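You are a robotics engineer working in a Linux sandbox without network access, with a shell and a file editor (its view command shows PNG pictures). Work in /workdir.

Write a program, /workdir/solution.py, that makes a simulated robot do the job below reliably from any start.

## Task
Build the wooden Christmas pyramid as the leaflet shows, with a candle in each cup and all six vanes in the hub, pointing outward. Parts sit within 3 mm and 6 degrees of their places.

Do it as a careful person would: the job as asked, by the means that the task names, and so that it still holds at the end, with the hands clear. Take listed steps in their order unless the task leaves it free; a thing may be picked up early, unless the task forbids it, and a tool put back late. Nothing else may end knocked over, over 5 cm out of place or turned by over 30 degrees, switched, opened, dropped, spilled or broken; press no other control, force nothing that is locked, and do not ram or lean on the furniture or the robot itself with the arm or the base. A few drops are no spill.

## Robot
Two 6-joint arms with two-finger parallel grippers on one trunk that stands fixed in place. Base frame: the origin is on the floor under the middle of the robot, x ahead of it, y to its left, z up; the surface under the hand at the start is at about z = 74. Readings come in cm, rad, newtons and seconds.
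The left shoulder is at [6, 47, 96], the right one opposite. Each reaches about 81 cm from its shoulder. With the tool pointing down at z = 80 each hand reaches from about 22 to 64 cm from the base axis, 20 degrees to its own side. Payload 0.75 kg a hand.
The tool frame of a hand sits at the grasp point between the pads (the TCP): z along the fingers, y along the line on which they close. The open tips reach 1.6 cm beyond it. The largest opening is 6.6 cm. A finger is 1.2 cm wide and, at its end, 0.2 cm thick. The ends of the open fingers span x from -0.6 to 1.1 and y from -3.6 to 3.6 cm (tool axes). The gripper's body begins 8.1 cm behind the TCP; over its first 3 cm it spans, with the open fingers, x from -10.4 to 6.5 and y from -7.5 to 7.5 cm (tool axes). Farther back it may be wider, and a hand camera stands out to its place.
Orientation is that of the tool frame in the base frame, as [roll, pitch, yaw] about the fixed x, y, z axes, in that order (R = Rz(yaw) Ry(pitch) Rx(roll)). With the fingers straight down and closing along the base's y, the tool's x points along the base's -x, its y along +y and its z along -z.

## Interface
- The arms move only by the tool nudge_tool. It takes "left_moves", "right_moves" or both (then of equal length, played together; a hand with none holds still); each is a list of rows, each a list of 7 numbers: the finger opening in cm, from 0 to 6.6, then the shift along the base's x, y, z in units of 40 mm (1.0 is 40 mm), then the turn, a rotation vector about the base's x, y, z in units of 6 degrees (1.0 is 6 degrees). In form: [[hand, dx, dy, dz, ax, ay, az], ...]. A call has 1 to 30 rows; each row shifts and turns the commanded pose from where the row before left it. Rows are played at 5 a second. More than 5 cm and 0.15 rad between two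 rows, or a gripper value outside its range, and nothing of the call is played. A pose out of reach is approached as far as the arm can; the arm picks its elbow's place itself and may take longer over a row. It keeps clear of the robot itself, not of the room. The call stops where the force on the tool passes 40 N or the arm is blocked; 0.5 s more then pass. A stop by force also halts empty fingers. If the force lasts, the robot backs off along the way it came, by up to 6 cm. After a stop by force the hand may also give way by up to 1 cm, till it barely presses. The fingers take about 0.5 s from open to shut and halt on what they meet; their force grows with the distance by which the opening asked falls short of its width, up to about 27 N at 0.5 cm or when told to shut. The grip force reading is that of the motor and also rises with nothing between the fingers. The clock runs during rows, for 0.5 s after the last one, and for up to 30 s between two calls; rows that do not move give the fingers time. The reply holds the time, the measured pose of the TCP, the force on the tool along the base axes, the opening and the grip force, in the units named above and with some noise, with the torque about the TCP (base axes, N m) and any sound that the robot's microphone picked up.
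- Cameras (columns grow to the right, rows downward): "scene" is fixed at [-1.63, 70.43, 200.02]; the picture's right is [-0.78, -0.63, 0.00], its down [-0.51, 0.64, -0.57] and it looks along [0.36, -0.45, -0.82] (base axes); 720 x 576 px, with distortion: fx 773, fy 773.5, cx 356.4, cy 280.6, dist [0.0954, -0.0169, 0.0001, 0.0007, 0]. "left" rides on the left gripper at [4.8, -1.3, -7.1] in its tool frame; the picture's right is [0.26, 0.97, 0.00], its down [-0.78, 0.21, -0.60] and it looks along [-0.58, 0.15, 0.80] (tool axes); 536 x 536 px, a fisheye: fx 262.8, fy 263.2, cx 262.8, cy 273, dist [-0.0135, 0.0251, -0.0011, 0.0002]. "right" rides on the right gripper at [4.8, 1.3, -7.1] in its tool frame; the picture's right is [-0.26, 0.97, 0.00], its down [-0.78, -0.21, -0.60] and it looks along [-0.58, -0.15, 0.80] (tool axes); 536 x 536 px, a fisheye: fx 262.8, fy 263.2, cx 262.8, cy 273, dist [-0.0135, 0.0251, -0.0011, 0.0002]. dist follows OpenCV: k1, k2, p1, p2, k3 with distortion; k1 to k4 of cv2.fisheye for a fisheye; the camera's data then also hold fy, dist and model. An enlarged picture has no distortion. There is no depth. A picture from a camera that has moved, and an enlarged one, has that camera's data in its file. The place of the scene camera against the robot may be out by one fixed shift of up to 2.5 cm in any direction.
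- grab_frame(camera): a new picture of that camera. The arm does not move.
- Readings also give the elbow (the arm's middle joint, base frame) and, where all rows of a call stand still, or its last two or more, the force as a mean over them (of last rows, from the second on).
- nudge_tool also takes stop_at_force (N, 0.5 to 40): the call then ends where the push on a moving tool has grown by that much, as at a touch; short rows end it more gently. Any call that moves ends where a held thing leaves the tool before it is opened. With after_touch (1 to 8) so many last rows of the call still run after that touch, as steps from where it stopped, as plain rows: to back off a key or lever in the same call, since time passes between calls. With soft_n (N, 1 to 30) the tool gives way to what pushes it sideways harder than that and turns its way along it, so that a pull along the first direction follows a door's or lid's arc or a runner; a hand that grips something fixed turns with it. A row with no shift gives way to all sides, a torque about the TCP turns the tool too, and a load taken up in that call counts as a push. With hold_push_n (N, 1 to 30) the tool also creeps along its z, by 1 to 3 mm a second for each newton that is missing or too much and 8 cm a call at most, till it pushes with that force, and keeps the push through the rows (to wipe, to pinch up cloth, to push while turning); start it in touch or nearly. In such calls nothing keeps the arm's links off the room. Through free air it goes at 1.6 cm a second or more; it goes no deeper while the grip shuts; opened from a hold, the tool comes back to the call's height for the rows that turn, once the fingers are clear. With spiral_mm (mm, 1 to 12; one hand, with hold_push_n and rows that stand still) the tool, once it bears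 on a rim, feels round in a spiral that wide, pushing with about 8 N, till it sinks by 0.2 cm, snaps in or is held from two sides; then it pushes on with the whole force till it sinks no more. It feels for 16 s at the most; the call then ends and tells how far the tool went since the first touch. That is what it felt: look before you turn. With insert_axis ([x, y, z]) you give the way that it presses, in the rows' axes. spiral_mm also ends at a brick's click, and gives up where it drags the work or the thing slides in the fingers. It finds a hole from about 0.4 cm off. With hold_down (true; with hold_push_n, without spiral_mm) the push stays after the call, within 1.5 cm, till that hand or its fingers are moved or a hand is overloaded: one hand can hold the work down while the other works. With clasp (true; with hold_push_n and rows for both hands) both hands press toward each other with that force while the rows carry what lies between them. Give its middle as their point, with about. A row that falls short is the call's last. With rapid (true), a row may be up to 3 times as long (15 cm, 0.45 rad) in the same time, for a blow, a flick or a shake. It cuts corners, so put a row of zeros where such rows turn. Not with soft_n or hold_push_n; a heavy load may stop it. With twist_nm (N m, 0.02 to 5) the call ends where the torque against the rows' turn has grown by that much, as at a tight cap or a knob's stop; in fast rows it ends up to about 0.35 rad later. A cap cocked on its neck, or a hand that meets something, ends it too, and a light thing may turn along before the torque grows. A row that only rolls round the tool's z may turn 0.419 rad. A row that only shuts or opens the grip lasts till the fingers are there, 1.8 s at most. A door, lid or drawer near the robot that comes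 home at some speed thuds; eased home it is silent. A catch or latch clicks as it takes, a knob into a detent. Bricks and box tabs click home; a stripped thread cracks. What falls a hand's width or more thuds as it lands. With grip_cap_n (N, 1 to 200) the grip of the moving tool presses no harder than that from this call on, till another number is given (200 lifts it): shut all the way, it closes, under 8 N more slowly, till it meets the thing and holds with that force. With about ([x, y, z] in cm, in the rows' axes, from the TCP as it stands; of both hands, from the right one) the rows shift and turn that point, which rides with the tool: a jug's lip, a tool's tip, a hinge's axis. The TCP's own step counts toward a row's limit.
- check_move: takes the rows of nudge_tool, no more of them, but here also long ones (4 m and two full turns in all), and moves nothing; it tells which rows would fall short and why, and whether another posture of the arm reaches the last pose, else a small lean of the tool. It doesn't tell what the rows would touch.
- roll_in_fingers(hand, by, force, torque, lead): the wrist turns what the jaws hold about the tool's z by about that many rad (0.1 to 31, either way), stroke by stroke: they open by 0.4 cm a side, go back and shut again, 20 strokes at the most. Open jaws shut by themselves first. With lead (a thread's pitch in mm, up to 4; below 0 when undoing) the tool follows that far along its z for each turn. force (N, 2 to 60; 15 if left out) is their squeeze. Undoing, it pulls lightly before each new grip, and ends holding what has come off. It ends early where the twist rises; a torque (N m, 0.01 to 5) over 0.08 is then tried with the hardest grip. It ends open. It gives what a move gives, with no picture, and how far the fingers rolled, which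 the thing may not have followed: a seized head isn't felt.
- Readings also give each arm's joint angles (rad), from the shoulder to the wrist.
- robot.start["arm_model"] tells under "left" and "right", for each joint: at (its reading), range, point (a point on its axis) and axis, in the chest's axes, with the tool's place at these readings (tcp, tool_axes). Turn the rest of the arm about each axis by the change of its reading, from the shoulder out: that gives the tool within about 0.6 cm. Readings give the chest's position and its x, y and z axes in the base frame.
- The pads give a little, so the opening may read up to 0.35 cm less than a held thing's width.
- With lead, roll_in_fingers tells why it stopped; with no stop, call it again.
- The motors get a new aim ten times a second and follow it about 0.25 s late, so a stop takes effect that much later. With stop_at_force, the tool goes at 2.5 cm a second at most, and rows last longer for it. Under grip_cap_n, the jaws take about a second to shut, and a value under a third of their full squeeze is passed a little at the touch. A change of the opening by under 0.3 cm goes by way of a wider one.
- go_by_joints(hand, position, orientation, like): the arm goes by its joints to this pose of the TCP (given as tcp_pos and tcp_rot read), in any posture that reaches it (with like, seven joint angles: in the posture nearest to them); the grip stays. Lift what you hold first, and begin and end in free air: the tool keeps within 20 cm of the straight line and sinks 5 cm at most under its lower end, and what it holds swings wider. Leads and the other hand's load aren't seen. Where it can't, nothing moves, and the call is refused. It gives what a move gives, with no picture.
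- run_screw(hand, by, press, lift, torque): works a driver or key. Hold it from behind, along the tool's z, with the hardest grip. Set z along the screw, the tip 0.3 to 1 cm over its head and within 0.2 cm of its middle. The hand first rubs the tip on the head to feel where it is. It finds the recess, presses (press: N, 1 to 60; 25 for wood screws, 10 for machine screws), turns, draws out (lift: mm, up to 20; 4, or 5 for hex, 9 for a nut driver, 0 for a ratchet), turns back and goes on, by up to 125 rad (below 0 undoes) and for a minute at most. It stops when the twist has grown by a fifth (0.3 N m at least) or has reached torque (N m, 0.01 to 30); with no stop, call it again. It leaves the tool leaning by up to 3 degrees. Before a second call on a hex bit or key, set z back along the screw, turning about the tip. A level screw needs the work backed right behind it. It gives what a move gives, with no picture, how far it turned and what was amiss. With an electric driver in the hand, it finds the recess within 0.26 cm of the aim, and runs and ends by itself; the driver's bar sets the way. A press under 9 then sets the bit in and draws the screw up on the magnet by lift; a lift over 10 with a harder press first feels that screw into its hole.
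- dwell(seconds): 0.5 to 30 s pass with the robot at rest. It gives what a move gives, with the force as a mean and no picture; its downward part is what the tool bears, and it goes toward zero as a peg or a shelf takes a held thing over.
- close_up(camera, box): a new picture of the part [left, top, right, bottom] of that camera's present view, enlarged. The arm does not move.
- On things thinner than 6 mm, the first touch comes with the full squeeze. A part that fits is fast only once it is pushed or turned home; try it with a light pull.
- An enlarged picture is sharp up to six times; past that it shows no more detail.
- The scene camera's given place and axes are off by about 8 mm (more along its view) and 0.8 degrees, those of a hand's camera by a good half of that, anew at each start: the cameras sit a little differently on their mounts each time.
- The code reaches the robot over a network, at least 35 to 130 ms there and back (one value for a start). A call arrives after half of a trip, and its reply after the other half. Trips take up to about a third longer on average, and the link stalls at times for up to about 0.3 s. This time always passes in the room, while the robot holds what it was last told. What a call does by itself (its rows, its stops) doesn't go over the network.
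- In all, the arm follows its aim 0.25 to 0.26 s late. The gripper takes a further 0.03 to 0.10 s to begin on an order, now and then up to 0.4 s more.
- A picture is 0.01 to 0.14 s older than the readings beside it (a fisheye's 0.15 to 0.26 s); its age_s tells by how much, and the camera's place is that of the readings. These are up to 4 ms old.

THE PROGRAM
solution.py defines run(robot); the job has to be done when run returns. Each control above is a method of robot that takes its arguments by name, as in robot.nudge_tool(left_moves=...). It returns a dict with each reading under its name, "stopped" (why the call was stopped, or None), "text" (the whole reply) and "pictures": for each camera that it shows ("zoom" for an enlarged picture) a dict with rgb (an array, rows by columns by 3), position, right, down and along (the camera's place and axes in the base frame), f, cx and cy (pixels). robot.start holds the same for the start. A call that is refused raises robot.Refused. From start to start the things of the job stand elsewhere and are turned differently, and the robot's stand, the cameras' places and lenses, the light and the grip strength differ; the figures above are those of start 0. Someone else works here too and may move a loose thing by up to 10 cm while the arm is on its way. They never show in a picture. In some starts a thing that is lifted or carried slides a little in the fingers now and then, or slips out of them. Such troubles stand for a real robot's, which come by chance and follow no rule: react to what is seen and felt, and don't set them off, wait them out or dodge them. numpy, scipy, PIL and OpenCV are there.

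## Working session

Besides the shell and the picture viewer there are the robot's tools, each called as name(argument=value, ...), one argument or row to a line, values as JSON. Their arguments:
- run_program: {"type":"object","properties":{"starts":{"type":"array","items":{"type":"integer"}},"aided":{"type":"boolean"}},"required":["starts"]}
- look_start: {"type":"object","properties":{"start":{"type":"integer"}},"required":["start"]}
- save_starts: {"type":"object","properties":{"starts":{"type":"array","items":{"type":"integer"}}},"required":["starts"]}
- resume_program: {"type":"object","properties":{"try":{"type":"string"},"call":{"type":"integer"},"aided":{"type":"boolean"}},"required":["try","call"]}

Start 0 reads:
t: 0.0
left_tcp_pos: [32.09, 14.75, 100.38]
left_tcp_rot: [3.128, -0.014, 3.137]
left_force: [-0.5, 0.1, -0.2]
left_moment: [0.02, 0.03, 0.0]
left_gripper_width: 6.61
left_gripper_force: 0.0
left_joint angles: [0.89, 0.213, 0.0, 1.484, 0.002, 1.466, 0.885]
left_elbow: [13.71, 37.38, 124.21]
right_tcp_pos: [32.79, -13.05, 103.79]
right_tcp_rot: [-3.126, -0.014, -3.136]
right_force: [-0.2, 0.0, 0.1]
right_moment: [-0.04, -0.01, 0.0]
right_gripper_width: 6.61
right_gripper_force: 0.0
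right_joint angles: [0.902, 0.267, 0.0, 1.29, 0.002, 1.606, 0.897]
right_elbow: [14.63, -36.35, 123.51]
chest position: [0.0, -0.0, 96.0]
chest axes: [[1.0, 0.0, 0.0], [0.0, 1.0, 0.0], [0.0, 0.0, 1.0]]
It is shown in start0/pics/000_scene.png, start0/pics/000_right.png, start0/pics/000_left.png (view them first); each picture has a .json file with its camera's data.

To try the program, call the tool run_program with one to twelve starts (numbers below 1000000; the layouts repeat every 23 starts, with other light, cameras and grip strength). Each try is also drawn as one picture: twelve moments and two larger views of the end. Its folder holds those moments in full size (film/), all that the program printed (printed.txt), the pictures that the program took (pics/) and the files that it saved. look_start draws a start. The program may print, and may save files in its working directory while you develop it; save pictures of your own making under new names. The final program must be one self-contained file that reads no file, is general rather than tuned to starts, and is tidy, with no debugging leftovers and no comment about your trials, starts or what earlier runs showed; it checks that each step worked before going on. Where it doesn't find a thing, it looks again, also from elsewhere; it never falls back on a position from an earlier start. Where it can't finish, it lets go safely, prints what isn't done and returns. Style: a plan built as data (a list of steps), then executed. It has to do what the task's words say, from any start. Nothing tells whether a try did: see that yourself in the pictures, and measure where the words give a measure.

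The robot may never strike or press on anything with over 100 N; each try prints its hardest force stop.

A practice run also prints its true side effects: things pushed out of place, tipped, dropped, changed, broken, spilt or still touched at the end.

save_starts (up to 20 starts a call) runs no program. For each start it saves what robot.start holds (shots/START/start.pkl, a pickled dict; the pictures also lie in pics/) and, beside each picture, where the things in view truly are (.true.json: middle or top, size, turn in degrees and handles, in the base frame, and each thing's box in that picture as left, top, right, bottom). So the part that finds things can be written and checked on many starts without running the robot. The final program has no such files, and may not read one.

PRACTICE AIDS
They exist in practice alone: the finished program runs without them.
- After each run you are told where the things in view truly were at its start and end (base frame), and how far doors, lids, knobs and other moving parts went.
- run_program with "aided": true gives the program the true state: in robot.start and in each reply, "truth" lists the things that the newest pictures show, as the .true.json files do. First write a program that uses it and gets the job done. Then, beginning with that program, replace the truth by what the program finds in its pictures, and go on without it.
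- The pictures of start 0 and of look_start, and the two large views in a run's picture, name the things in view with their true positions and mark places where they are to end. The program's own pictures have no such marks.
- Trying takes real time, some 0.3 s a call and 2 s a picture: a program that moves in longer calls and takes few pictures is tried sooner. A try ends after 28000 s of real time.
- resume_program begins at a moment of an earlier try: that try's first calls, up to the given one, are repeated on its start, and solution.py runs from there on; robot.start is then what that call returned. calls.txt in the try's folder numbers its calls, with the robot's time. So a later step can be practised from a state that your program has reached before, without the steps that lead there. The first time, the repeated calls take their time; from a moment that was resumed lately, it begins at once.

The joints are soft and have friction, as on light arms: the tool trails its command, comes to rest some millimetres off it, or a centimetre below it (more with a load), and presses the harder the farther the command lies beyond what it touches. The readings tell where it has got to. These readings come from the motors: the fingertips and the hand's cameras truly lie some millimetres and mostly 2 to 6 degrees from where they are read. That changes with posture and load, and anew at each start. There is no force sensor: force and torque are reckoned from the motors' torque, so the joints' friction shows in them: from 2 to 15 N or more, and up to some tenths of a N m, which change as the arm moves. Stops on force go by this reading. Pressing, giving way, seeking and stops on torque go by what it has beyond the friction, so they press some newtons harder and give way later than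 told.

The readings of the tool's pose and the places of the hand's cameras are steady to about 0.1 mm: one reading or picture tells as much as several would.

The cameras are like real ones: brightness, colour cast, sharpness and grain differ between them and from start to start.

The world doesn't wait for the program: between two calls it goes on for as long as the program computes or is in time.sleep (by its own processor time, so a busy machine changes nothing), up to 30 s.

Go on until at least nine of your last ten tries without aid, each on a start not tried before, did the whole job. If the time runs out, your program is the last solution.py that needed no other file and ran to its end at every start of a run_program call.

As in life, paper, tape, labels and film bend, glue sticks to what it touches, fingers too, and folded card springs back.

```bash
cd /workdir; ls -laR . | head -50; for f in start0/pics/*.json; do echo $f; cat $f; echo; done; nproc; free -g; python3 -V
```

```text
.:
total 16
drwxr-xr-x  4 agent agent 4096 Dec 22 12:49 .
drwxr-xr-x 22 root  root  4096 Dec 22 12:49 ..
drwxr-xr-x  2 agent agent 4096 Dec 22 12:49 pics
drwxr-xr-x  3 agent agent 4096 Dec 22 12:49 start0

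./pics:
total 8
drwxr-xr-x 2 agent agent 4096 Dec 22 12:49 .
drwxr-xr-x 4 agent agent 4096 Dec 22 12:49 ..

./start0:
total 12
drwxr-xr-x 3 agent agent 4096 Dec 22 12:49 .
drwxr-xr-x 4 agent agent 4096 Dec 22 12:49 ..
drwxr-xr-x 2 agent agent 4096 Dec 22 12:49 pics

./start0/pics:
total 1256
drwxr-xr-x 2 agent agent   4096 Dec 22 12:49 .
drwxr-xr-x 3 agent agent   4096 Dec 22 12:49 ..
-rw-r--r-- 1 agent agent    272 Jan  1  1970 000_left.json
-rw-r--r-- 1 agent agent 367059 Jan  1  1970 000_left.png
-rw-r--r-- 1 agent agent    273 Jan  1  1970 000_right.json
-rw-r--r-- 1 agent agent 375786 Jan  1  1970 000_right.png
-rw-r--r-- 1 agent agent    273 Jan  1  1970 000_scene.json
-rw-r--r-- 1 agent agent 519382 Jan  1  1970 000_scene.png
start0/pics/000_left.json
{"position": [27.33, 13.33, 107.53], "right": [-0.2524, 0.9674, 0.0187], "down": [0.785, 0.1935, 0.5884], "along": [0.5656, 0.1631, -0.8083], "f": 262.8, "cx": 262.8, "cy": 273.0, "fy": 263.2, "dist": [-0.0135, 0.0251, -0.0011, 0.0002], "model": "fisheye", "age_s": 0.165}
start0/pics/000_right.json
{"position": [28.06, -11.68, 110.97], "right": [0.2503, 0.968, -0.0187], "down": [0.7851, -0.1917, 0.5889], "along": [0.5665, -0.162, -0.808], "f": 262.8, "cx": 262.8, "cy": 273.0, "fy": 263.2, "dist": [-0.0135, 0.0251, -0.0011, 0.0002], "model": "fisheye", "age_s": 0.228}
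start0/pics/000_scene.json
{"position": [-1.63, 70.43, 200.02], "right": [-0.7783, -0.6279, 0.0], "down": [-0.5142, 0.6375, -0.5737], "along": [0.3602, -0.4465, -0.819], "f": 773.0, "cx": 356.4, "cy": 280.6, "fy": 773.5, "dist": [0.0954, -0.0169, 0.0001, 0.0007, 0], "model": "radial", "age_s": 0.08}
2
               total        used        free      shared  buff/cache   available
Mem:               3           0           3           0           0           3
Swap:              0           0           0
Python 3.13.15
```

View /workdir/start0/pics/000_scene.png

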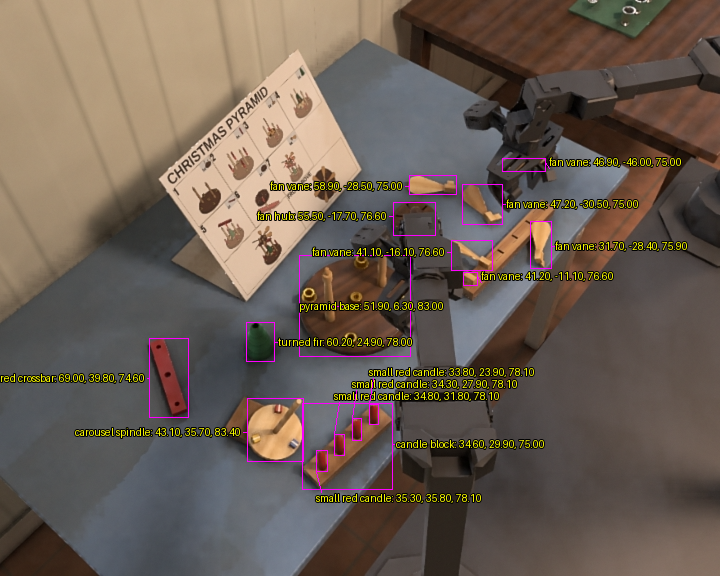

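View /workdir/start0/pics/000_right.png

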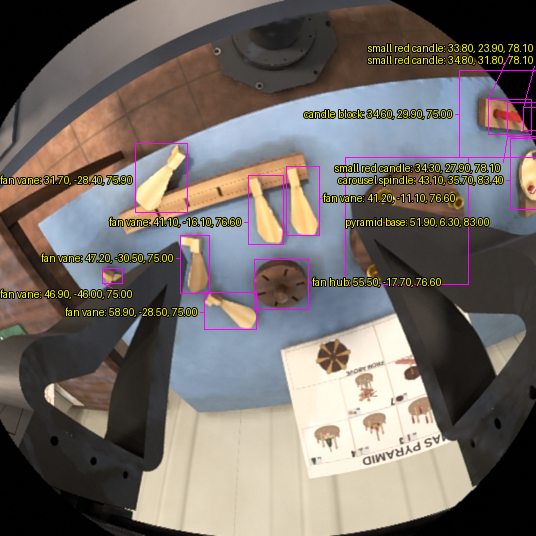

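View /workdir/start0/pics/000_left.png

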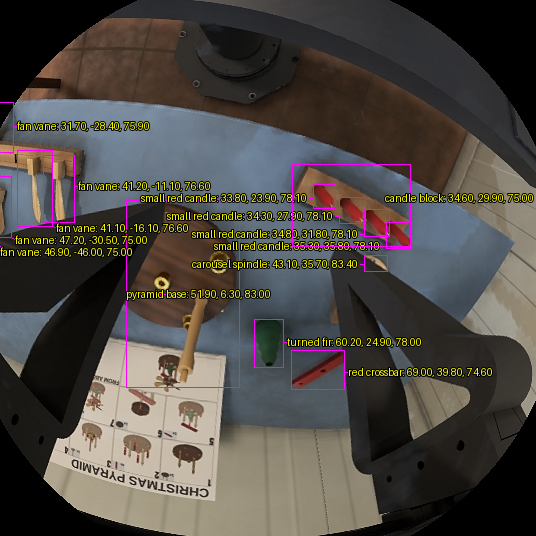

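save_starts(
  starts=[0,1,2,3,4,5,6,7,8,9,10,11],
)

```text
shots/0: start.pkl, pics/000_scene.true.json, pics/000_right.true.json, pics/000_left.true.json
shots/1: start.pkl, pics/000_scene.true.json, pics/000_right.true.json, pics/000_left.true.json
shots/2: start.pkl, pics/000_scene.true.json, pics/000_right.true.json, pics/000_left.true.json
shots/3: start.pkl, pics/000_scene.true.json, pics/000_right.true.json, pics/000_left.true.json
shots/4: start.pkl, pics/000_scene.true.json, pics/000_right.true.json, pics/000_left.true.json
shots/5: start.pkl, pics/000_scene.true.json, pics/000_right.true.json, pics/000_left.true.json
shots/6: start.pkl, pics/000_scene.true.json, pics/000_right.true.json, pics/000_left.true.json
shots/7: start.pkl, pics/000_scene.true.json, pics/000_right.true.json, pics/000_left.true.json
shots/8: start.pkl, pics/000_scene.true.json, pics/000_right.true.json, pics/000_left.true.json
shots/9: start.pkl, pics/000_scene.true.json, pics/000_right.true.json, pics/000_left.true.json
shots/10: start.pkl, pics/000_scene.true.json, pics/000_right.true.json, pics/000_left.true.json
shots/11: start.pkl, pics/000_scene.true.json, pics/000_right.true.json, pics/000_left.true.json
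```

look_start(
  start=1,
)

```text
t: 0.0
left_tcp_pos: [35.34, 22.36, 101.13]
left_tcp_rot: [3.129, -0.016, 3.14]
left_force: [-0.6, 0.4, 0.1]
left_moment: [0.04, 0.05, 0.03]
left_gripper_width: 6.62
left_gripper_force: 0.0
left_joint angles: [0.698, 0.103, 0.0, 1.606, 0.0, 1.454, 0.696]
left_elbow: [12.72, 41.1, 125.2]
right_tcp_pos: [28.31, -5.22, 104.72]
right_tcp_rot: [-3.122, -0.012, -3.135]
right_force: [0.5, 0.0, -0.1]
right_moment: [-0.03, 0.04, -0.07]
right_gripper_width: 6.61
right_gripper_force: 0.1
right_joint angles: [1.08, 0.438, 0.0, 0.998, 0.002, 1.73, 1.072]
right_elbow: [14.56, -31.14, 120.71]
chest position: [0.0, 0.0, 95.99]
chest axes: [[1.0, 0.0, 0.0], [0.0, 1.0, 0.0], [0.0, 0.0, 1.0]]
pictures: runs/002_start1/pics/000_scene.png, runs/002_start1/pics/000_right.png, runs/002_start1/pics/000_left.png
```

```bash
cd /workdir; ls shots/0 shots/0/pics; python3 -m json.tool --compact shots/0/pics/000_scene.true.json; python3 -c "
import pickle
d=pickle.load(open('shots/0/start.pkl','rb'))
for k,v in d.items():
    if k!='pictures': print(k,':',v)
print({k:{a:(b if a!='rgb' else b.shape) for a,b in v.items()} for k,v in d['pictures'].items()})
"; pip list 2>/dev/null
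```

```text
shots/0:
pics
start.pkl

shots/0/pics:
000_left.json
000_left.png
000_left.true.json
000_right.json
000_right.png
000_right.true.json
000_scene.json
000_scene.png
000_scene.true.json
{"time_s":0.0,"things":[{"name":"pyramid base","centre":[51.9,6.3,83.0],"size":[22.0,22.0,18.1],"yaw":-102.0,"tilt":0,"foot_top_z":[74.0,92.1],"box":[299,255,410,356]},{"name":"small red candle","centre":[35.3,35.8,78.1],"size":[1.4,1.4,7.2],"yaw":-97.0,"tilt":0,"foot_top_z":[74.5,81.7],"box":[316,450,327,471]},{"name":"small red candle","centre":[34.8,31.8,78.1],"size":[1.4,1.4,7.2],"yaw":-97.0,"tilt":0,"foot_top_z":[74.5,81.7],"box":[334,434,344,455]},{"name":"small red candle","centre":[34.3,27.9,78.1],"size":[1.4,1.4,7.2],"yaw":-97.0,"tilt":0,"foot_top_z":[74.5,81.7],"box":[352,418,361,440]},{"name":"small red candle","centre":[33.8,23.9,78.1],"size":[1.4,1.4,7.2],"yaw":-97.0,"tilt":0,"foot_top_z":[74.5,81.7],"box":[369,404,378,424]},{"name":"carousel spindle","centre":[43.1,35.7,83.4],"size":[9.6,9.6,19.8],"yaw":-73.0,"tilt":20,"foot_top_z":[72.4,94.5],"box":[247,398,303,461]},{"name":"turned fir","centre":[60.2,24.9,78.0],"size":[5.2,5.2,8.0],"yaw":-69.0,"tilt":0,"foot_top_z":[74.0,82.0],"box":[246,322,274,361]},{"name":"red crossbar","centre":[69.0,39.8,74.6],"size":[16.0,2.6,1.2],"yaw":152.0,"tilt":0,"foot_top_z":[74.0,75.2],"box":[149,338,188,417]},{"name":"fan hub","centre":[55.5,-17.7,76.6],"size":[9.2,9.2,5.2],"yaw":-89.0,"tilt":0,"foot_top_z":[74.0,79.2],"box":[393,202,435,235]},{"name":"fan vane","centre":[41.2,-11.1,76.6],"size":[10.1,3.6,4.0],"yaw":-2.0,"tilt":2,"foot_top_z":[74.4,78.8],"box":[463,272,477,285]},{"name":"fan vane","centre":[41.1,-16.1,76.6],"size":[10.1,3.6,4.0],"yaw":-2.0,"tilt":2,"foot_top_z":[74.4,78.8],"box":[451,240,492,270]},{"name":"fan vane","centre":[58.9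,-28.5,75.0],"size":[10.1,3.6,4.0],"yaw":35.0,"tilt":76,"foot_top_z":[72.4,77.7],"box":[409,175,456,194]},{"name":"fan vane","centre":[31.7,-28.4,75.9],"size":[10.1,3.6,4.0],"yaw":-62.0,"tilt":30,"foot_top_z":[73.2,78.7],"box":[530,221,551,268]},{"name":"fan vane","centre":[47.2,-30.5,75.0],"size":[10.1,3.6,4.0],"yaw":-23.0,"tilt":76,"foot_top_z":[72.4,77.7],"box":[462,184,502,224]},{"name":"fan vane","centre":[46.9,-46.0,75.0],"size":[10.1,3.6,4.0],"yaw":50.0,"tilt":76,"foot_top_z":[72.4,77.7],"box":[502,158,545,171]},{"name":"candle block","centre":[34.6,29.9,75.0],"size":[17.0,4.4,2.0],"yaw":-97.0,"tilt":0,"foot_top_z":[74.0,76.0],"box":[302,403,392,489]}]}
stopped : None
text : t: 0.0
left_tcp_pos: [32.09, 14.75, 100.38]
left_tcp_rot: [3.128, -0.014, 3.137]
left_force: [-0.5, 0.1, -0.2]
left_moment: [0.02, 0.03, 0.0]
left_gripper_width: 6.61
left_gripper_force: 0.0
left_joint angles: [0.89, 0.213, 0.0, 1.484, 0.002, 1.466, 0.885]
left_elbow: [13.71, 37.38, 124.21]
right_tcp_pos: [32.79, -13.05, 103.79]
right_tcp_rot: [-3.126, -0.014, -3.136]
right_force: [-0.2, 0.0, 0.1]
right_moment: [-0.04, -0.01, 0.0]
right_gripper_width: 6.61
right_gripper_force: 0.0
right_joint angles: [0.902, 0.267, 0.0, 1.29, 0.002, 1.606, 0.897]
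right_elbow: [14.63, -36.35, 123.51]
chest position: [0.0, -0.0, 96.0]
chest axes: [[1.0, 0.0, 0.0], [0.0, 1.0, 0.0], [0.0, 0.0, 1.0]]
t : 0.0
left_tcp_pos : [32.09, 14.75, 100.38]
left_tcp_rot : [3.128, -0.014, 3.137]
left_force : [-0.5, 0.1, -0.2]
left_moment : [0.02, 0.03, 0.0]
left_gripper_width : 6.61
left_gripper_force : 0.0
left_joint angles : [0.89, 0.213, 0.0, 1.484, 0.002, 1.466, 0.885]
left_elbow : [13.71, 37.38, 124.21]
right_tcp_pos : [32.79, -13.05, 103.79]
right_tcp_rot : [-3.126, -0.014, -3.136]
right_force : [-0.2, 0.0, 0.1]
right_moment : [-0.04, -0.01, 0.0]
right_gripper_width : 6.61
right_gripper_force : 0.0
right_joint angles : [0.902, 0.267, 0.0, 1.29, 0.002, 1.606, 0.897]
right_elbow : [14.63, -36.35, 123.51]
chest position : [0.0, -0.0, 96.0]
chest axes : [[1.0, 0.0, 0.0], [0.0, 1.0, 0.0], [0.0, 0.0, 1.0]]
arm_model : {'left': {'at': [0.88977, 0.21241, 0.0, 1.48318, 0.00227, 1.46695, 0.88418], 'range': [[-3.05433, 3.05433], [-1.81514, 1.22173], [0.0, 0.0], [0.03491, 3.10669], [-3.05433, 3.05433], [-1.8326, 2.19911], [-3.05433, 3.05433]], 'point': [[6.0, 47.0, -4.8], [6.0, 47.0, 0.0], [6.0, 47.0, 0.0], [13.64, 37.57, 28.07], [26.14, 22.15, 25.58], [32.38, 14.44, 24.34], [32.23, 14.59, 13.87]], 'axis': [[0.0, 0.0, -1.0], [0.777, 0.6295, 0.0], [0.0, 0.0, 0.0], [0.777, 0.6295, 0.0], [-0.6247, 0.7709, 0.1244], [0.7768, 0.6298, -0.0023], [0.0149, -0.0148, 0.9998]], 'slides': [False, False, False, False, False, False, False], 'tcp': [32.09, 14.73, 4.37], 'tool_axes': [[-0.9999, 0.0045, 0.0142], [0.0047, 0.9999, 0.0148], [-0.0141, 0.0148, -0.9998]]}, 'right': {'at': [0.90234, 0.26791, 0.0, 1.28927, 0.00105, 1.6064, 0.89658], 'range': [[-3.05433, 3.05433], [-1.81514, 1.22173], [0.0, 0.0], [0.03491, 3.10669], [-3.05433, 3.05433], [-1.8326, 2.19911], [-3.05433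, 3.05433]], 'point': [[6.0, -47.0, -4.81], [6.0, -47.0, 0.0], [6.0, -47.0, 0.0], [14.48, -36.26, 27.35], [26.88, -20.57, 27.63], [33.07, -12.72, 27.77], [32.92, -12.89, 17.29]], 'axis': [[0.0, 0.0, 1.0], [-0.7848, 0.6198, 0.0], [0.0, 0.0, 0.0], [-0.7848, 0.6198, 0.0], [0.6197, 0.7847, 0.0137], [-0.7848, 0.6198, 0.0011], [-0.0144, -0.0165, -0.9998]], 'slides': [False, False, False, False, False, False, False], 'tcp': [32.79, -13.05, 7.8], 'tool_axes': [[-0.9999, -0.0048, 0.0137], [-0.005, 0.9999, -0.0164], [-0.0136, -0.0165, -0.9998]]}}
{'scene': {'position': array([ -1.63,  70.43, 200.02]), 'right': array([-0.7783, -0.6279,  0.    ]), 'down': array([-0.5142,  0.6375, -0.5737]), 'along': array([ 0.3602, -0.4465, -0.819 ]), 'f': 773.0, 'cx': 356.4, 'cy': 280.6, 'fy': 773.5, 'dist': array([ 0.0954, -0.0169,  0.0001,  0.0007,  0.    ]), 'model': 'radial', 'age_s': 0.08, 'rgb': (576, 720, 3)}, 'right': {'position': array([ 28.06, -11.68, 110.97]), 'right': array([ 0.2503,  0.968 , -0.0187]), 'down': array([ 0.7851, -0.1917,  0.5889]), 'along': array([ 0.5665, -0.162 , -0.808 ]), 'f': 262.8, 'cx': 262.8, 'cy': 273.0, 'fy': 263.2, 'dist': array([-0.0135,  0.0251, -0.0011,  0.0002]), 'model': 'fisheye', 'age_s': 0.228, 'rgb': (536, 536, 3)}, 'left': {'position': array([ 27.33,  13.33, 107.53]), 'right': array([-0.2524,  0.9674,  0.0187]), 'down': array([0.785 , 0.1935, 0.5884]), 'along': array([ 0.5656,  0.1631, -0.8083]), 'f': 262.8, 'cx': 262.8, 'cy': 273.0, 'fy': 263.2, 'dist': array([-0.0135,  0.0251, -0.0011,  0.0002]), 'model': 'fisheye', 'age_s': 0.165, 'rgb': (536, 536, 3)}}
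```

View /workdir/runs/002_start1/pics/000_scene.png

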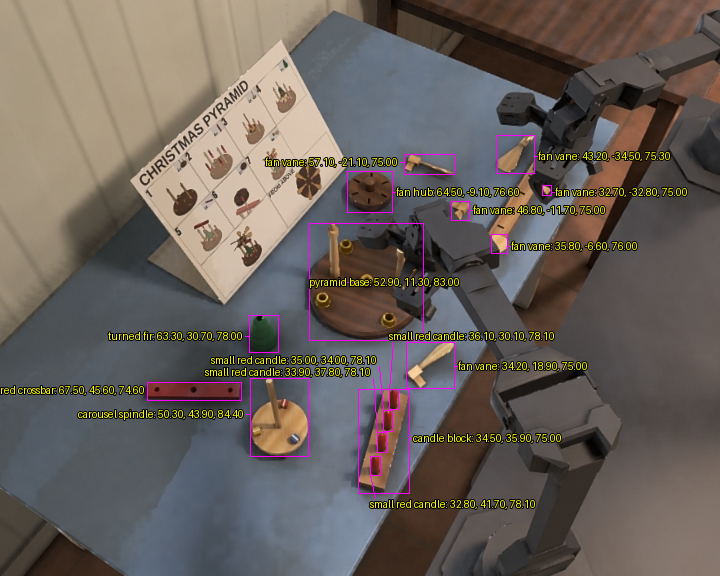

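save_starts(
  starts=[12,13,14,15,16,17,18,19,20,21,22,23,24,25,46],
)

```text
shots/12: start.pkl, pics/000_scene.true.json, pics/000_right.true.json, pics/000_left.true.json
shots/13: start.pkl, pics/000_scene.true.json, pics/000_right.true.json, pics/000_left.true.json
shots/14: start.pkl, pics/000_scene.true.json, pics/000_right.true.json, pics/000_left.true.json
shots/15: start.pkl, pics/000_scene.true.json, pics/000_right.true.json, pics/000_left.true.json
shots/16: start.pkl, pics/000_scene.true.json, pics/000_right.true.json, pics/000_left.true.json
shots/17: start.pkl, pics/000_scene.true.json, pics/000_right.true.json, pics/000_left.true.json
shots/18: start.pkl, pics/000_scene.true.json, pics/000_right.true.json, pics/000_left.true.json
shots/19: start.pkl, pics/000_scene.true.json, pics/000_right.true.json, pics/000_left.true.json
shots/20: start.pkl, pics/000_scene.true.json, pics/000_right.true.json, pics/000_left.true.json
shots/21: start.pkl, pics/000_scene.true.json, pics/000_right.true.json, pics/000_left.true.json
shots/22: start.pkl, pics/000_scene.true.json, pics/000_right.true.json, pics/000_left.true.json
shots/23: start.pkl, pics/000_scene.true.json, pics/000_right.true.json, pics/000_left.true.json
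shots/24: start.pkl, pics/000_scene.true.json, pics/000_right.true.json, pics/000_left.true.json
shots/25: start.pkl, pics/000_scene.true.json, pics/000_right.true.json, pics/000_left.true.json
shots/46: start.pkl, pics/000_scene.true.json, pics/000_right.true.json, pics/000_left.true.json
```

```bash
cd /workdir; cat > lay.py <<'E'
import json,sys,glob
for s in map(int,sys.argv[1:]):
    seen={}
    for c in ['scene','left','right']:
        for t in json.load(open(f'shots/{s}/pics/000_{c}.true.json'))['things']:
            seen[(t['name'],tuple(t['centre']))]=t
    print('---',s)
    out=[]
    for k in sorted(seen):
        t=seen[k]
        if t['name']=='small red candle' and t['tilt']<3: continue
        out.append(f"{t['name'].split()[-1]} {t['centre']} y{t['yaw']:.0f} t{t['tilt']}")
    print('; '.join(out))
E
python3 lay.py $(seq 0 11)
cat > solution.py <<'E'
def run(robot):
    r=robot.nudge_tool(left_moves=[[6.6,-0.3,1,0.3,0,0,0]]*6,right_moves=[[6.6,-0.3,-1,0.3,0,0,0]]*6)
    print(r['text'])
    robot.grab_frame(camera='scene')
    robot.close_up(camera='scene',box=[150,40,370,305])
    robot.close_up(camera='scene',box=[165,150,265,250])
    robot.close_up(camera='scene',box=[245,60,345,160])
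    robot.close_up(camera='scene',box=[245,130,355,240])
    robot.close_up(camera='scene',box=[290,240,420,370])
    robot.close_up(camera='scene',box=[215,380,325,490])
    robot.close_up(camera='scene',box=[385,140,565,320])
E
```

```text
--- 0
block [34.6, 29.9, 75.0] y-97 t0; spindle [43.1, 35.7, 83.4] y-73 t20; hub [55.5, -17.7, 76.6] y-89 t0; vane [31.7, -28.4, 75.9] y-62 t30; vane [41.1, -16.1, 76.6] y-2 t2; vane [41.2, -11.1, 76.6] y-2 t2; vane [46.9, -46.0, 75.0] y50 t76; vane [47.2, -30.5, 75.0] y-23 t76; vane [58.9, -28.5, 75.0] y35 t76; base [51.9, 6.3, 83.0] y-102 t0; crossbar [69.0, 39.8, 74.6] y152 t0; fir [60.2, 24.9, 78.0] y-69 t0
--- 1
block [34.5, 35.9, 75.0] y-74 t0; spindle [50.3, 43.9, 84.4] y-89 t0; hub [64.5, -9.1, 76.6] y-3 t0; vane [32.7, -32.8, 75.0] y-101 t76; vane [34.2, 18.9, 75.0] y-110 t76; vane [35.8, -6.6, 76.0] y-96 t32; vane [43.2, -34.5, 75.3] y85 t148; vane [46.8, -11.7, 75.0] y90 t76; vane [57.1, -21.1, 75.0] y-178 t76; base [52.9, 11.3, 83.0] y-167 t0; crossbar [67.5, 45.6, 74.6] y-149 t0; fir [63.3, 30.7, 78.0] y-76 t0
--- 2
spindle [55.9, 59.5, 83.4] y-160 t20; hub [68.2, -13.3, 76.6] y-43 t0; vane [36.6, -15.3, 75.0] y-100 t76; vane [38.6, 13.2, 75.0] y95 t76; vane [45.8, -23.8, 76.6] y0 t2; vane [52.0, -1.0, 75.0] y-51 t76; vane [52.5, -33.1, 75.0] y-124 t76; vane [54.3, -14.0, 75.0] y-97 t76; base [57.2, 16.5, 83.0] y-87 t0; crossbar [75.9, 36.8, 74.6] y-91 t0; fir [60.1, 36.7, 78.0] y-21 t0; block [41.6, -11.3, 75.3] y-90 t0
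--- 3
block [38.7, 38.3, 75.0] y-95 t0; spindle [49.9, 52.9, 83.9] y-22 t0; hub [58.3, -21.9, 76.6] y-70 t0; vane [44.4, -10.6, 76.6] y0 t2; vane [44.5, -5.6, 76.6] y0 t2; vane [47.0, -43.7, 75.0] y-124 t76; vane [48.2, -25.4, 75.0] y-83 t76; vane [56.2, -13.3, 75.0] y174 t76; vane [60.7, -35.7, 75.0] y-52 t76; base [59.5, 11.7, 83.0] y-103 t0; crossbar [57.0, 30.5, 74.6] y-18 t0; fir [41.2, 9.0, 78.0] y-88 t0
--- 4
spindle [57.7, 42.9, 83.9] y-80 t0; hub [61.0, -15.7, 76.6] y-171 t0; vane [31.4, 16.3, 75.0] y-130 t76; vane [32.3, -9.2, 76.0] y98 t25; vane [32.4, -49.7, 75.0] y138 t76; vane [33.5, -24.0, 76.6] y-4 t2; vane [48.0, -27.1, 75.0] y-11 t76; vane [49.8, -43.6, 75.0] y-31 t76; base [48.3, 2.4, 83.0] y-90 t0; crossbar [58.7, 24.7, 74.6] y110 t0; fir [48.1, 21.7, 78.0] y7 t0; block [29.9, -16.2, 75.3] y-94 t0
--- 5
block [35.2, 23.0, 75.0] y-84 t0; spindle [49.2, 41.6, 83.9] y66 t0; hub [46.5, -22.9, 76.6] y96 t0; vane [31.1, -26.7, 75.0] y75 t76; vane [31.6, -40.2, 75.0] y-112 t76; vane [33.3, -4.3, 75.0] y46 t76; vane [41.2, -31.5, 76.6] y0 t2; vane [57.7, -42.9, 75.0] y-23 t76; vane [59.8, -32.2, 75.0] y-105 t76; base [54.5, 0.4, 83.0] y19 t0; crossbar [70.9, 22.7, 74.6] y-8 t0; fir [55.5, 20.8, 78.0] y65 t0
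--- 6
spindle [58.3, 59.3, 83.9] y-169 t0; hub [49.9, -11.6, 76.6] y-66 t0; vane [27.9, -31.7, 75.0] y-95 t76; vane [29.1, 13.1, 75.0] y-164 t76; vane [36.2, -21.5, 76.6] y0 t2; vane [36.2, -11.5, 76.6] y0 t2; vane [36.2, -6.5, 76.6] y0 t2; vane [51.6, -25.7, 75.0] y-7 t76; base [50.9, 13.4, 83.0] y-78 t0; crossbar [64.0, 45.9, 74.6] y0 t0; fir [51.3, 36.7, 78.0] y22 t0; block [32.0, -14.0, 75.3] y-90 t0
--- 7
spindle [49.2, 41.8, 83.9] y141 t0; hub [58.2, -18.2, 76.6] y-53 t0; vane [35.0, -7.7, 75.0] y133 t76; vane [37.5, -43.3, 76.0] y0 t32; vane [41.2, -31.5, 76.6] y0 t2; vane [43.0, -49.1, 75.0] y-2 t76; vane [44.4, -19.7, 75.0] y97 t76; vane [62.8, -33.8, 75.0] y109 t76; base [55.8, 2.8, 83.0] y-89 t0; crossbar [65.3, 31.5, 74.6] y-134 t0; fir [32.1, 9.8, 78.0] y-159 t0; block [37.0, -29.0, 75.3] y-90 t0
--- 8
spindle [38.2, 24.6, 83.4] y103 t20; hub [57.5, -26.9, 76.6] y-75 t0; vane [26.3, -34.9, 75.0] y86 t76; vane [30.7, -13.6, 75.0] y177 t76; vane [34.7, -44.8, 75.3] y93 t17; vane [41.7, -20.1, 75.0] y-177 t76; vane [45.4, -29.6, 75.0] y-13 t76; vane [48.8, -41.0, 75.0] y-10 t76; base [51.1, -3.3, 83.0] y90 t0; crossbar [58.3, 24.1, 74.6] y53 t0; block [42.5, 15.9, 75.0] y-88 t0; fir [30.6, -2.9, 78.0] y42 t0
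--- 9
spindle [47.8, 43.6, 83.9] y152 t0; hub [62.8, -20.8, 76.6] y-88 t0; vane [34.3, 1.9, 75.0] y137 t76; vane [39.8, -31.9, 76.6] y10 t2; vane [40.7, -36.8, 76.6] y10 t2; vane [49.8, -21.1, 75.0] y102 t76; vane [56.6, -48.7, 75.0] y-13 t76; vane [63.5, -36.1, 75.0] y-51 t76; base [54.2, -1.1, 83.0] y174 t0; crossbar [69.9, 21.2, 74.6] y-103 t0; fir [32.7, 34.2, 78.0] y-80 t0; block [34.3, -25.3, 75.3] y-80 t0
--- 10
block [35.9, 37.8, 75.0] y-92 t0; spindle [35.4, 55.7, 83.9] y-81 t0; hub [60.0, -13.9, 76.6] y137 t0; vane [30.6, -28.5, 75.0] y79 t76; vane [32.2, -4.8, 75.0] y-99 t76; vane [37.6, 7.6, 75.0] y-47 t76; vane [41.8, -28.5, 76.6] y0 t2; vane [41.9, -18.5, 76.6] y0 t2; vane [54.0, -36.6, 75.0] y-110 t76; base [54.8, 9.0, 83.0] y-90 t0; crossbar [54.4, 30.0, 74.6] y-18 t0; fir [38.4, 24.0, 78.0] y-42 t0
--- 11
block [33.5, 26.7, 75.0] y-96 t0; spindle [51.5, 20.4, 83.4] y-130 t20; hub [57.9, -35.0, 76.6] y-163 t0; vane [33.5, -26.5, 75.0] y-104 t76; vane [33.6, -13.1, 75.0] y-172 t76; vane [39.1, -45.7, 76.1] y67 t31; vane [43.2, -19.2, 76.6] y-1 t2; vane [47.3, -33.5, 75.0] y-97 t76; vane [62.0, -19.8, 75.0] y106 t76; base [52.4, 0.5, 83.0] y-93 t0; crossbar [64.7, 22.0, 74.6] y-109 t0; fir [31.7, 10.7, 78.0] y111 t0
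```

run_program(
  starts=[0],
  aided=true,
)

```text
start 0: the program ran to its end; ended at 2 s after 9 calls; force stops 0; side effects: none; picture: runs/004_start0/film.png
truly, at the start (base frame, cm): pyramid base middle [51.9, 6.3, 83.0], turned -102.0 degrees; small red candle middle [35.3, 35.8, 78.1], turned -97.0 degrees; small red candle middle [34.8, 31.8, 78.1], turned -97.0 degrees; small red candle middle [34.3, 27.9, 78.1], turned -97.0 degrees; small red candle middle [33.8, 23.9, 78.1], turned -97.0 degrees; carousel spindle middle [43.1, 35.7, 83.4], turned -73.0 degrees; turned fir middle [60.2, 24.9, 78.0], turned -69.0 degrees; red crossbar middle [69.0, 39.8, 74.6], turned 152.0 degrees; fan hub middle [55.5, -17.7, 76.6], turned -89.0 degrees; fan vane middle [41.2, -11.1, 76.6], turned -2.0 degrees; fan vane middle [41.1, -16.1, 76.6], turned -2.0 degrees; fan vane middle [58.9, -28.5, 75.0], turned 35.0 degrees; fan vane middle [31.7, -28.4, 75.9], turned -62.0 degrees; fan vane middle [47.2, -30.5, 75.0], turned -23.0 degrees; fan vane middle [46.9, -46.0, 75.0], turned 50.0 degrees; candle block middle [34.6, 29.9, 75.0], turned -97.0 degrees
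truly, at the end (base frame, cm): pyramid base middle [51.9, 6.3, 83.0], turned -102.0 degrees; small red candle middle [35.3, 35.8, 78.1], turned -97.0 degrees; small red candle middle [34.8, 31.8, 78.1], turned -97.0 degrees; small red candle middle [34.3, 27.9, 78.1], turned -97.0 degrees; small red candle middle [33.8, 23.9, 78.1], turned -97.0 degrees; carousel spindle middle [43.1, 35.7, 83.4], turned -73.0 degrees; turned fir middle [60.2, 24.9, 78.0], turned -69.0 degrees; red crossbar middle [69.0, 39.8, 74.6], turned 152.0 degrees; fan hub middle [55.5, -17.7, 76.6], turned -89.0 degrees; fan vane middle [41.2, -11.1, 76.6], turned -2.0 degrees; fan vane middle [41.1, -16.1, 76.6], turned -2.0 degrees; fan vane middle [58.9, -28.5, 75.0], turned 35.0 degrees; fan vane middle [31.7, -28.4, 75.9], turned -62.0 degrees; fan vane middle [47.2, -30.5, 75.0], turned -23.0 degrees; fan vane middle [46.9, -46.0, 75.0], turned 50.0 degrees; candle block middle [34.6, 29.9, 75.0], turned -97.0 degrees
t: 1.7
left_tcp_pos: [25.08, 38.42, 108.04]
left_tcp_rot: [3.14, -0.007, 3.14]
left_force: [2.3, -1.1, 2.2]
left_moment: [0.0, -0.09, 0.07]
left_gripper_width: 6.61
left_gripper_force: 0.0
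left_joint angles: [0.421, -0.489, 0.0, 1.969, 0.002, 1.67, 0.419]
left_elbow: [-1.71, 50.64, 124.95]
right_tcp_pos: [25.82, -36.83, 111.54]
right_tcp_rot: [-3.141, -0.007, -3.14]
right_force: [2.4, 0.4, 3.0]
right_moment: [-0.03, -0.05, -0.13]
right_gripper_width: 6.61
right_gripper_force: 0.0
right_joint angles: [0.471, -0.428, 0.0, 1.805, 0.003, 1.772, 0.469]
right_elbow: [-0.16, -50.03, 125.56]
left joints allow a turn about the tool's z of: [3.316, -2.618]
right joints allow a turn about the tool's z of: [2.443, -3.491]
chest position: [0.0, -0.0, 96.0]
chest axes: [[1.0, 0.0, 0.0], [0.0, 1.0, 0.0], [0.0, 0.0, 1.0]]
```

```bash
cd /workdir; ls -R runs/004_start0 | head -80; cat runs/004_start0/calls.txt; python3 lay.py $(seq 12 25) 46
```

```text
runs/004_start0:
calls.txt
film
film.png
pics
printed.txt
solution.py

runs/004_start0/film:
00_0s.png
01_0s.png
02_0s.png
03_2s.png
04_2s.png
05_2s.png
06_2s.png
07_2s.png
08_2s.png
09_2s.png
10_2s.png
11_2s.png

runs/004_start0/pics:
000_left.json
000_left.png
000_right.json
000_right.png
000_scene.json
000_scene.png
002_scene.json
002_scene.png
003_zoom.json
003_zoom.png
004_zoom.json
004_zoom.png
005_zoom.json
005_zoom.png
006_zoom.json
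006_zoom.png
007_zoom.json
007_zoom.png
008_zoom.json
008_zoom.png
009_zoom.json
009_zoom.png
1 1.7 s nudge_tool
2 1.8 s grab_frame
3 1.9 s close_up
4 1.9 s close_up
5 2.0 s close_up
6 2.1 s close_up
7 2.2 s close_up
8 2.2 s close_up
9 2.3 s close_up
--- 12
block [34.6, 30.8, 75.0] y-87 t0; spindle [46.4, 41.3, 83.9] y80 t0; hub [54.8, -20.3, 76.6] y129 t0; vane [31.4, -31.2, 75.0] y-106 t76; vane [41.2, -31.5, 76.6] y0 t2; vane [42.0, -13.9, 75.0] y-31 t76; vane [54.5, -38.5, 75.0] y159 t76; vane [55.5, -53.7, 75.0] y24 t76; vane [65.3, -20.1, 75.0] y89 t76; base [50.2, 2.2, 83.0] y-100 t0; crossbar [73.9, 32.3, 74.6] y-40 t0; fir [43.3, 22.7, 78.0] y42 t0
--- 13
spindle [65.6, 33.2, 83.4] y-29 t20; hub [63.1, -25.6, 76.6] y24 t0; vane [35.4, -17.5, 75.0] y59 t76; vane [40.0, -57.2, 75.0] y-162 t76; vane [46.2, -44.1, 75.0] y80 t76; vane [47.0, -27.7, 75.0] y75 t76; vane [54.1, -41.1, 75.0] y-93 t76; vane [64.3, -38.4, 75.0] y-46 t76; base [55.5, -1.4, 83.0] y106 t0; crossbar [62.3, 16.8, 74.6] y10 t0; fir [36.7, -2.7, 78.0] y6 t0; block [37.1, -32.3, 75.3] y-99 t0
--- 14
spindle [61.9, 51.2, 83.4] y171 t20; hub [55.9, -9.1, 76.6] y-85 t0; vane [32.3, -45.8, 75.0] y-96 t76; vane [35.4, -17.4, 76.6] y3 t2; vane [44.0, -36.3, 75.0] y-34 t76; vane [44.4, -7.6, 75.0] y-12 t76; vane [47.2, -19.3, 75.0] y23 t76; vane [57.7, -29.2, 75.0] y20 t76; base [40.2, 11.8, 83.0] y-74 t0; crossbar [59.2, 19.0, 74.6] y99 t0; fir [42.2, 47.6, 78.0] y-52 t0; block [31.4, -20.2, 75.3] y-87 t0
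--- 15
spindle [69.5, 44.1, 83.9] y-14 t0; hub [54.2, -16.5, 76.6] y-66 t0; vane [32.2, -22.6, 75.0] y-98 t76; vane [34.8, 16.9, 75.0] y165 t76; vane [37.2, -3.5, 75.0] y-132 t76; vane [42.7, -29.3, 75.0] y85 t76; vane [54.0, -35.8, 75.0] y172 t76; vane [54.1, -40.1, 75.0] y-9 t76; base [54.4, 6.8, 83.0] y1 t0; crossbar [71.2, 28.2, 74.6] y-48 t0; fir [55.8, 26.3, 78.0] y130 t0; block [37.0, -24.0, 75.3] y-90 t0
--- 16
block [28.1, 27.7, 75.0] y-82 t0; spindle [40.2, 24.2, 83.9] y-150 t0; hub [57.9, -19.6, 76.6] y51 t0; vane [30.1, 1.9, 75.0] y-137 t76; vane [35.4, -25.0, 76.6] y2 t2; vane [35.7, -35.0, 76.6] y2 t2; vane [46.8, -13.8, 75.0] y-82 t76; vane [48.5, -32.8, 75.0] y-30 t76; vane [62.1, -31.8, 75.0] y-36 t76; base [47.0, 5.0, 83.0] y-90 t0; crossbar [67.2, 33.2, 74.6] y17 t0; fir [63.6, 12.7, 78.0] y80 t0
--- 17
block [39.9, 35.6, 75.0] y-86 t0; spindle [50.5, 35.0, 84.4] y-98 t0; hub [63.0, -12.2, 76.6] y170 t0; vane [38.0, -18.1, 75.0] y-101 t76; vane [38.1, 6.5, 75.0] y51 t76; vane [47.7, -47.2, 75.0] y-128 t76; vane [49.2, -12.6, 76.6] y-3 t2; vane [51.7, -22.2, 75.0] y-10 t76; vane [72.8, -29.6, 75.0] y169 t76; base [59.5, 6.6, 83.0] y89 t0; crossbar [66.7, 34.4, 74.6] y-89 t0; fir [58.2, 23.2, 78.0] y-99 t0
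--- 18
spindle [49.7, 33.5, 83.4] y138 t20; hub [61.9, -24.2, 76.6] y-158 t0; vane [33.6, -8.4, 75.0] y18 t76; vane [37.5, -55.0, 75.0] y136 t76; vane [40.1, -21.4, 76.6] y13 t2; vane [41.2, -26.3, 76.6] y13 t2; vane [43.4, -36.0, 76.6] y13 t2; vane [60.2, -40.2, 75.0] y33 t76; base [52.0, -5.0, 83.0] y-90 t0; crossbar [65.8, 16.1, 74.6] y142 t0; fir [36.0, 2.2, 78.0] y-19 t0; block [38.8, -34.5, 75.3] y-77 t0
--- 19
block [34.2, 21.4, 75.0] y-92 t0; spindle [65.5, 34.7, 83.4] y-60 t20; hub [57.0, -20.6, 76.6] y88 t0; vane [30.1, -24.8, 75.0] y81 t76; vane [32.1, -7.0, 75.0] y152 t76; vane [41.2, -21.5, 76.6] y0 t2; vane [44.7, -48.0, 75.0] y-168 t76; vane [47.0, -33.2, 75.0] y53 t76; vane [66.4, -32.1, 75.0] y111 t76; base [56.5, 1.6, 83.0] y-114 t0; crossbar [44.7, 30.4, 74.6] y-83 t0; fir [36.1, 7.4, 78.0] y-179 t0
--- 20
block [36.3, 22.6, 75.0] y-73 t0; spindle [56.9, 42.6, 83.4] y111 t20; hub [58.7, -22.9, 76.6] y164 t0; vane [32.8, -13.9, 75.0] y-154 t76; vane [34.6, -3.0, 75.0] y39 t76; vane [43.7, -57.4, 75.0] y167 t76; vane [45.7, -23.1, 75.0] y72 t76; vane [54.1, -37.3, 75.0] y-128 t76; vane [61.1, -38.3, 75.0] y78 t76; base [54.0, -0.8, 83.0] y-8 t0; crossbar [69.4, 27.4, 74.6] y100 t0; fir [48.9, 21.1, 78.0] y-47 t0
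--- 21
block [33.6, 24.8, 75.0] y-94 t0; spindle [47.4, 25.5, 84.4] y-96 t0; hub [30.4, -12.1, 76.6] y85 t0; vane [25.5, -27.8, 75.0] y87 t76; vane [28.1, -48.5, 75.0] y-92 t76; vane [30.5, 1.7, 75.0] y-62 t76; vane [41.0, -41.9, 75.0] y-178 t76; vane [50.8, -25.6, 75.0] y100 t76; vane [53.9, -57.6, 75.0] y-129 t76; base [49.8, -5.7, 83.0] y80 t0; crossbar [53.8, 16.6, 74.6] y178 t0; fir [39.2, 39.4, 78.0] y-53 t0
--- 22
spindle [47.0, 20.4, 83.9] y-72 t0; hub [62.7, -29.6, 76.6] y7 t0; vane [31.2, 4.6, 75.0] y76 t76; vane [32.7, -46.7, 75.0] y-93 t76; vane [34.1, -9.5, 75.0] y-139 t76; vane [41.2, -36.5, 76.6] y0 t2; vane [54.3, -44.0, 75.0] y144 t76; vane [62.9, -17.8, 75.0] y-21 t76; base [51.4, 0.7, 83.0] y-93 t0; crossbar [66.5, 22.6, 74.6] y86 t0; fir [41.5, 42.7, 78.0] y41 t0; block [37.0, -29.0, 75.3] y-90 t0
--- 23
block [34.6, 29.9, 75.0] y-97 t0; spindle [43.1, 35.7, 83.4] y-73 t20; hub [55.5, -17.7, 76.6] y-89 t0; vane [31.7, -28.4, 75.9] y-62 t30; vane [41.1, -16.1, 76.6] y-2 t2; vane [41.2, -11.1, 76.6] y-2 t2; vane [46.9, -46.0, 75.0] y50 t76; vane [47.2, -30.5, 75.0] y-23 t76; vane [58.9, -28.5, 75.0] y35 t76; base [51.9, 6.3, 83.0] y-102 t0; crossbar [69.0, 39.8, 74.6] y152 t0; fir [60.2, 24.9, 78.0] y-69 t0
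--- 24
block [34.5, 35.9, 75.0] y-74 t0; spindle [50.3, 43.9, 84.4] y-89 t0; hub [64.5, -9.1, 76.6] y-3 t0; vane [32.7, -32.8, 75.0] y-101 t76; vane [34.2, 18.9, 75.0] y-110 t76; vane [35.8, -6.6, 76.0] y-96 t32; vane [43.2, -34.5, 75.3] y85 t148; vane [46.8, -11.7, 75.0] y90 t76; vane [57.1, -21.1, 75.0] y-178 t76; base [52.9, 11.3, 83.0] y-167 t0; crossbar [67.5, 45.6, 74.6] y-149 t0; fir [63.3, 30.7, 78.0] y-76 t0
--- 25
spindle [55.9, 59.5, 83.4] y-160 t20; hub [68.2, -13.3, 76.6] y-43 t0; vane [36.6, -15.3, 75.0] y-100 t76; vane [38.6, 13.2, 75.0] y95 t76; vane [45.8, -23.8, 76.6] y0 t2; vane [52.0, -1.0, 75.0] y-51 t76; vane [52.5, -33.1, 75.0] y-124 t76; vane [54.3, -14.0, 75.0] y-97 t76; base [57.2, 16.5, 83.0] y-87 t0; crossbar [75.9, 36.8, 74.6] y-91 t0; fir [60.1, 36.7, 78.0] y-21 t0; block [41.6, -11.3, 75.3] y-90 t0
--- 46
block [34.6, 29.9, 75.0] y-97 t0; spindle [43.1, 35.7, 83.4] y-73 t20; hub [55.5, -17.7, 76.6] y-89 t0; vane [31.7, -28.4, 75.9] y-62 t30; vane [41.1, -16.1, 76.6] y-2 t2; vane [41.2, -11.1, 76.6] y-2 t2; vane [46.9, -46.0, 75.0] y50 t76; vane [47.2, -30.5, 75.0] y-23 t76; vane [58.9, -28.5, 75.0] y35 t76; base [51.9, 6.3, 83.0] y-102 t0; crossbar [69.0, 39.8, 74.6] y152 t0; fir [60.2, 24.9, 78.0] y-69 t0
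```

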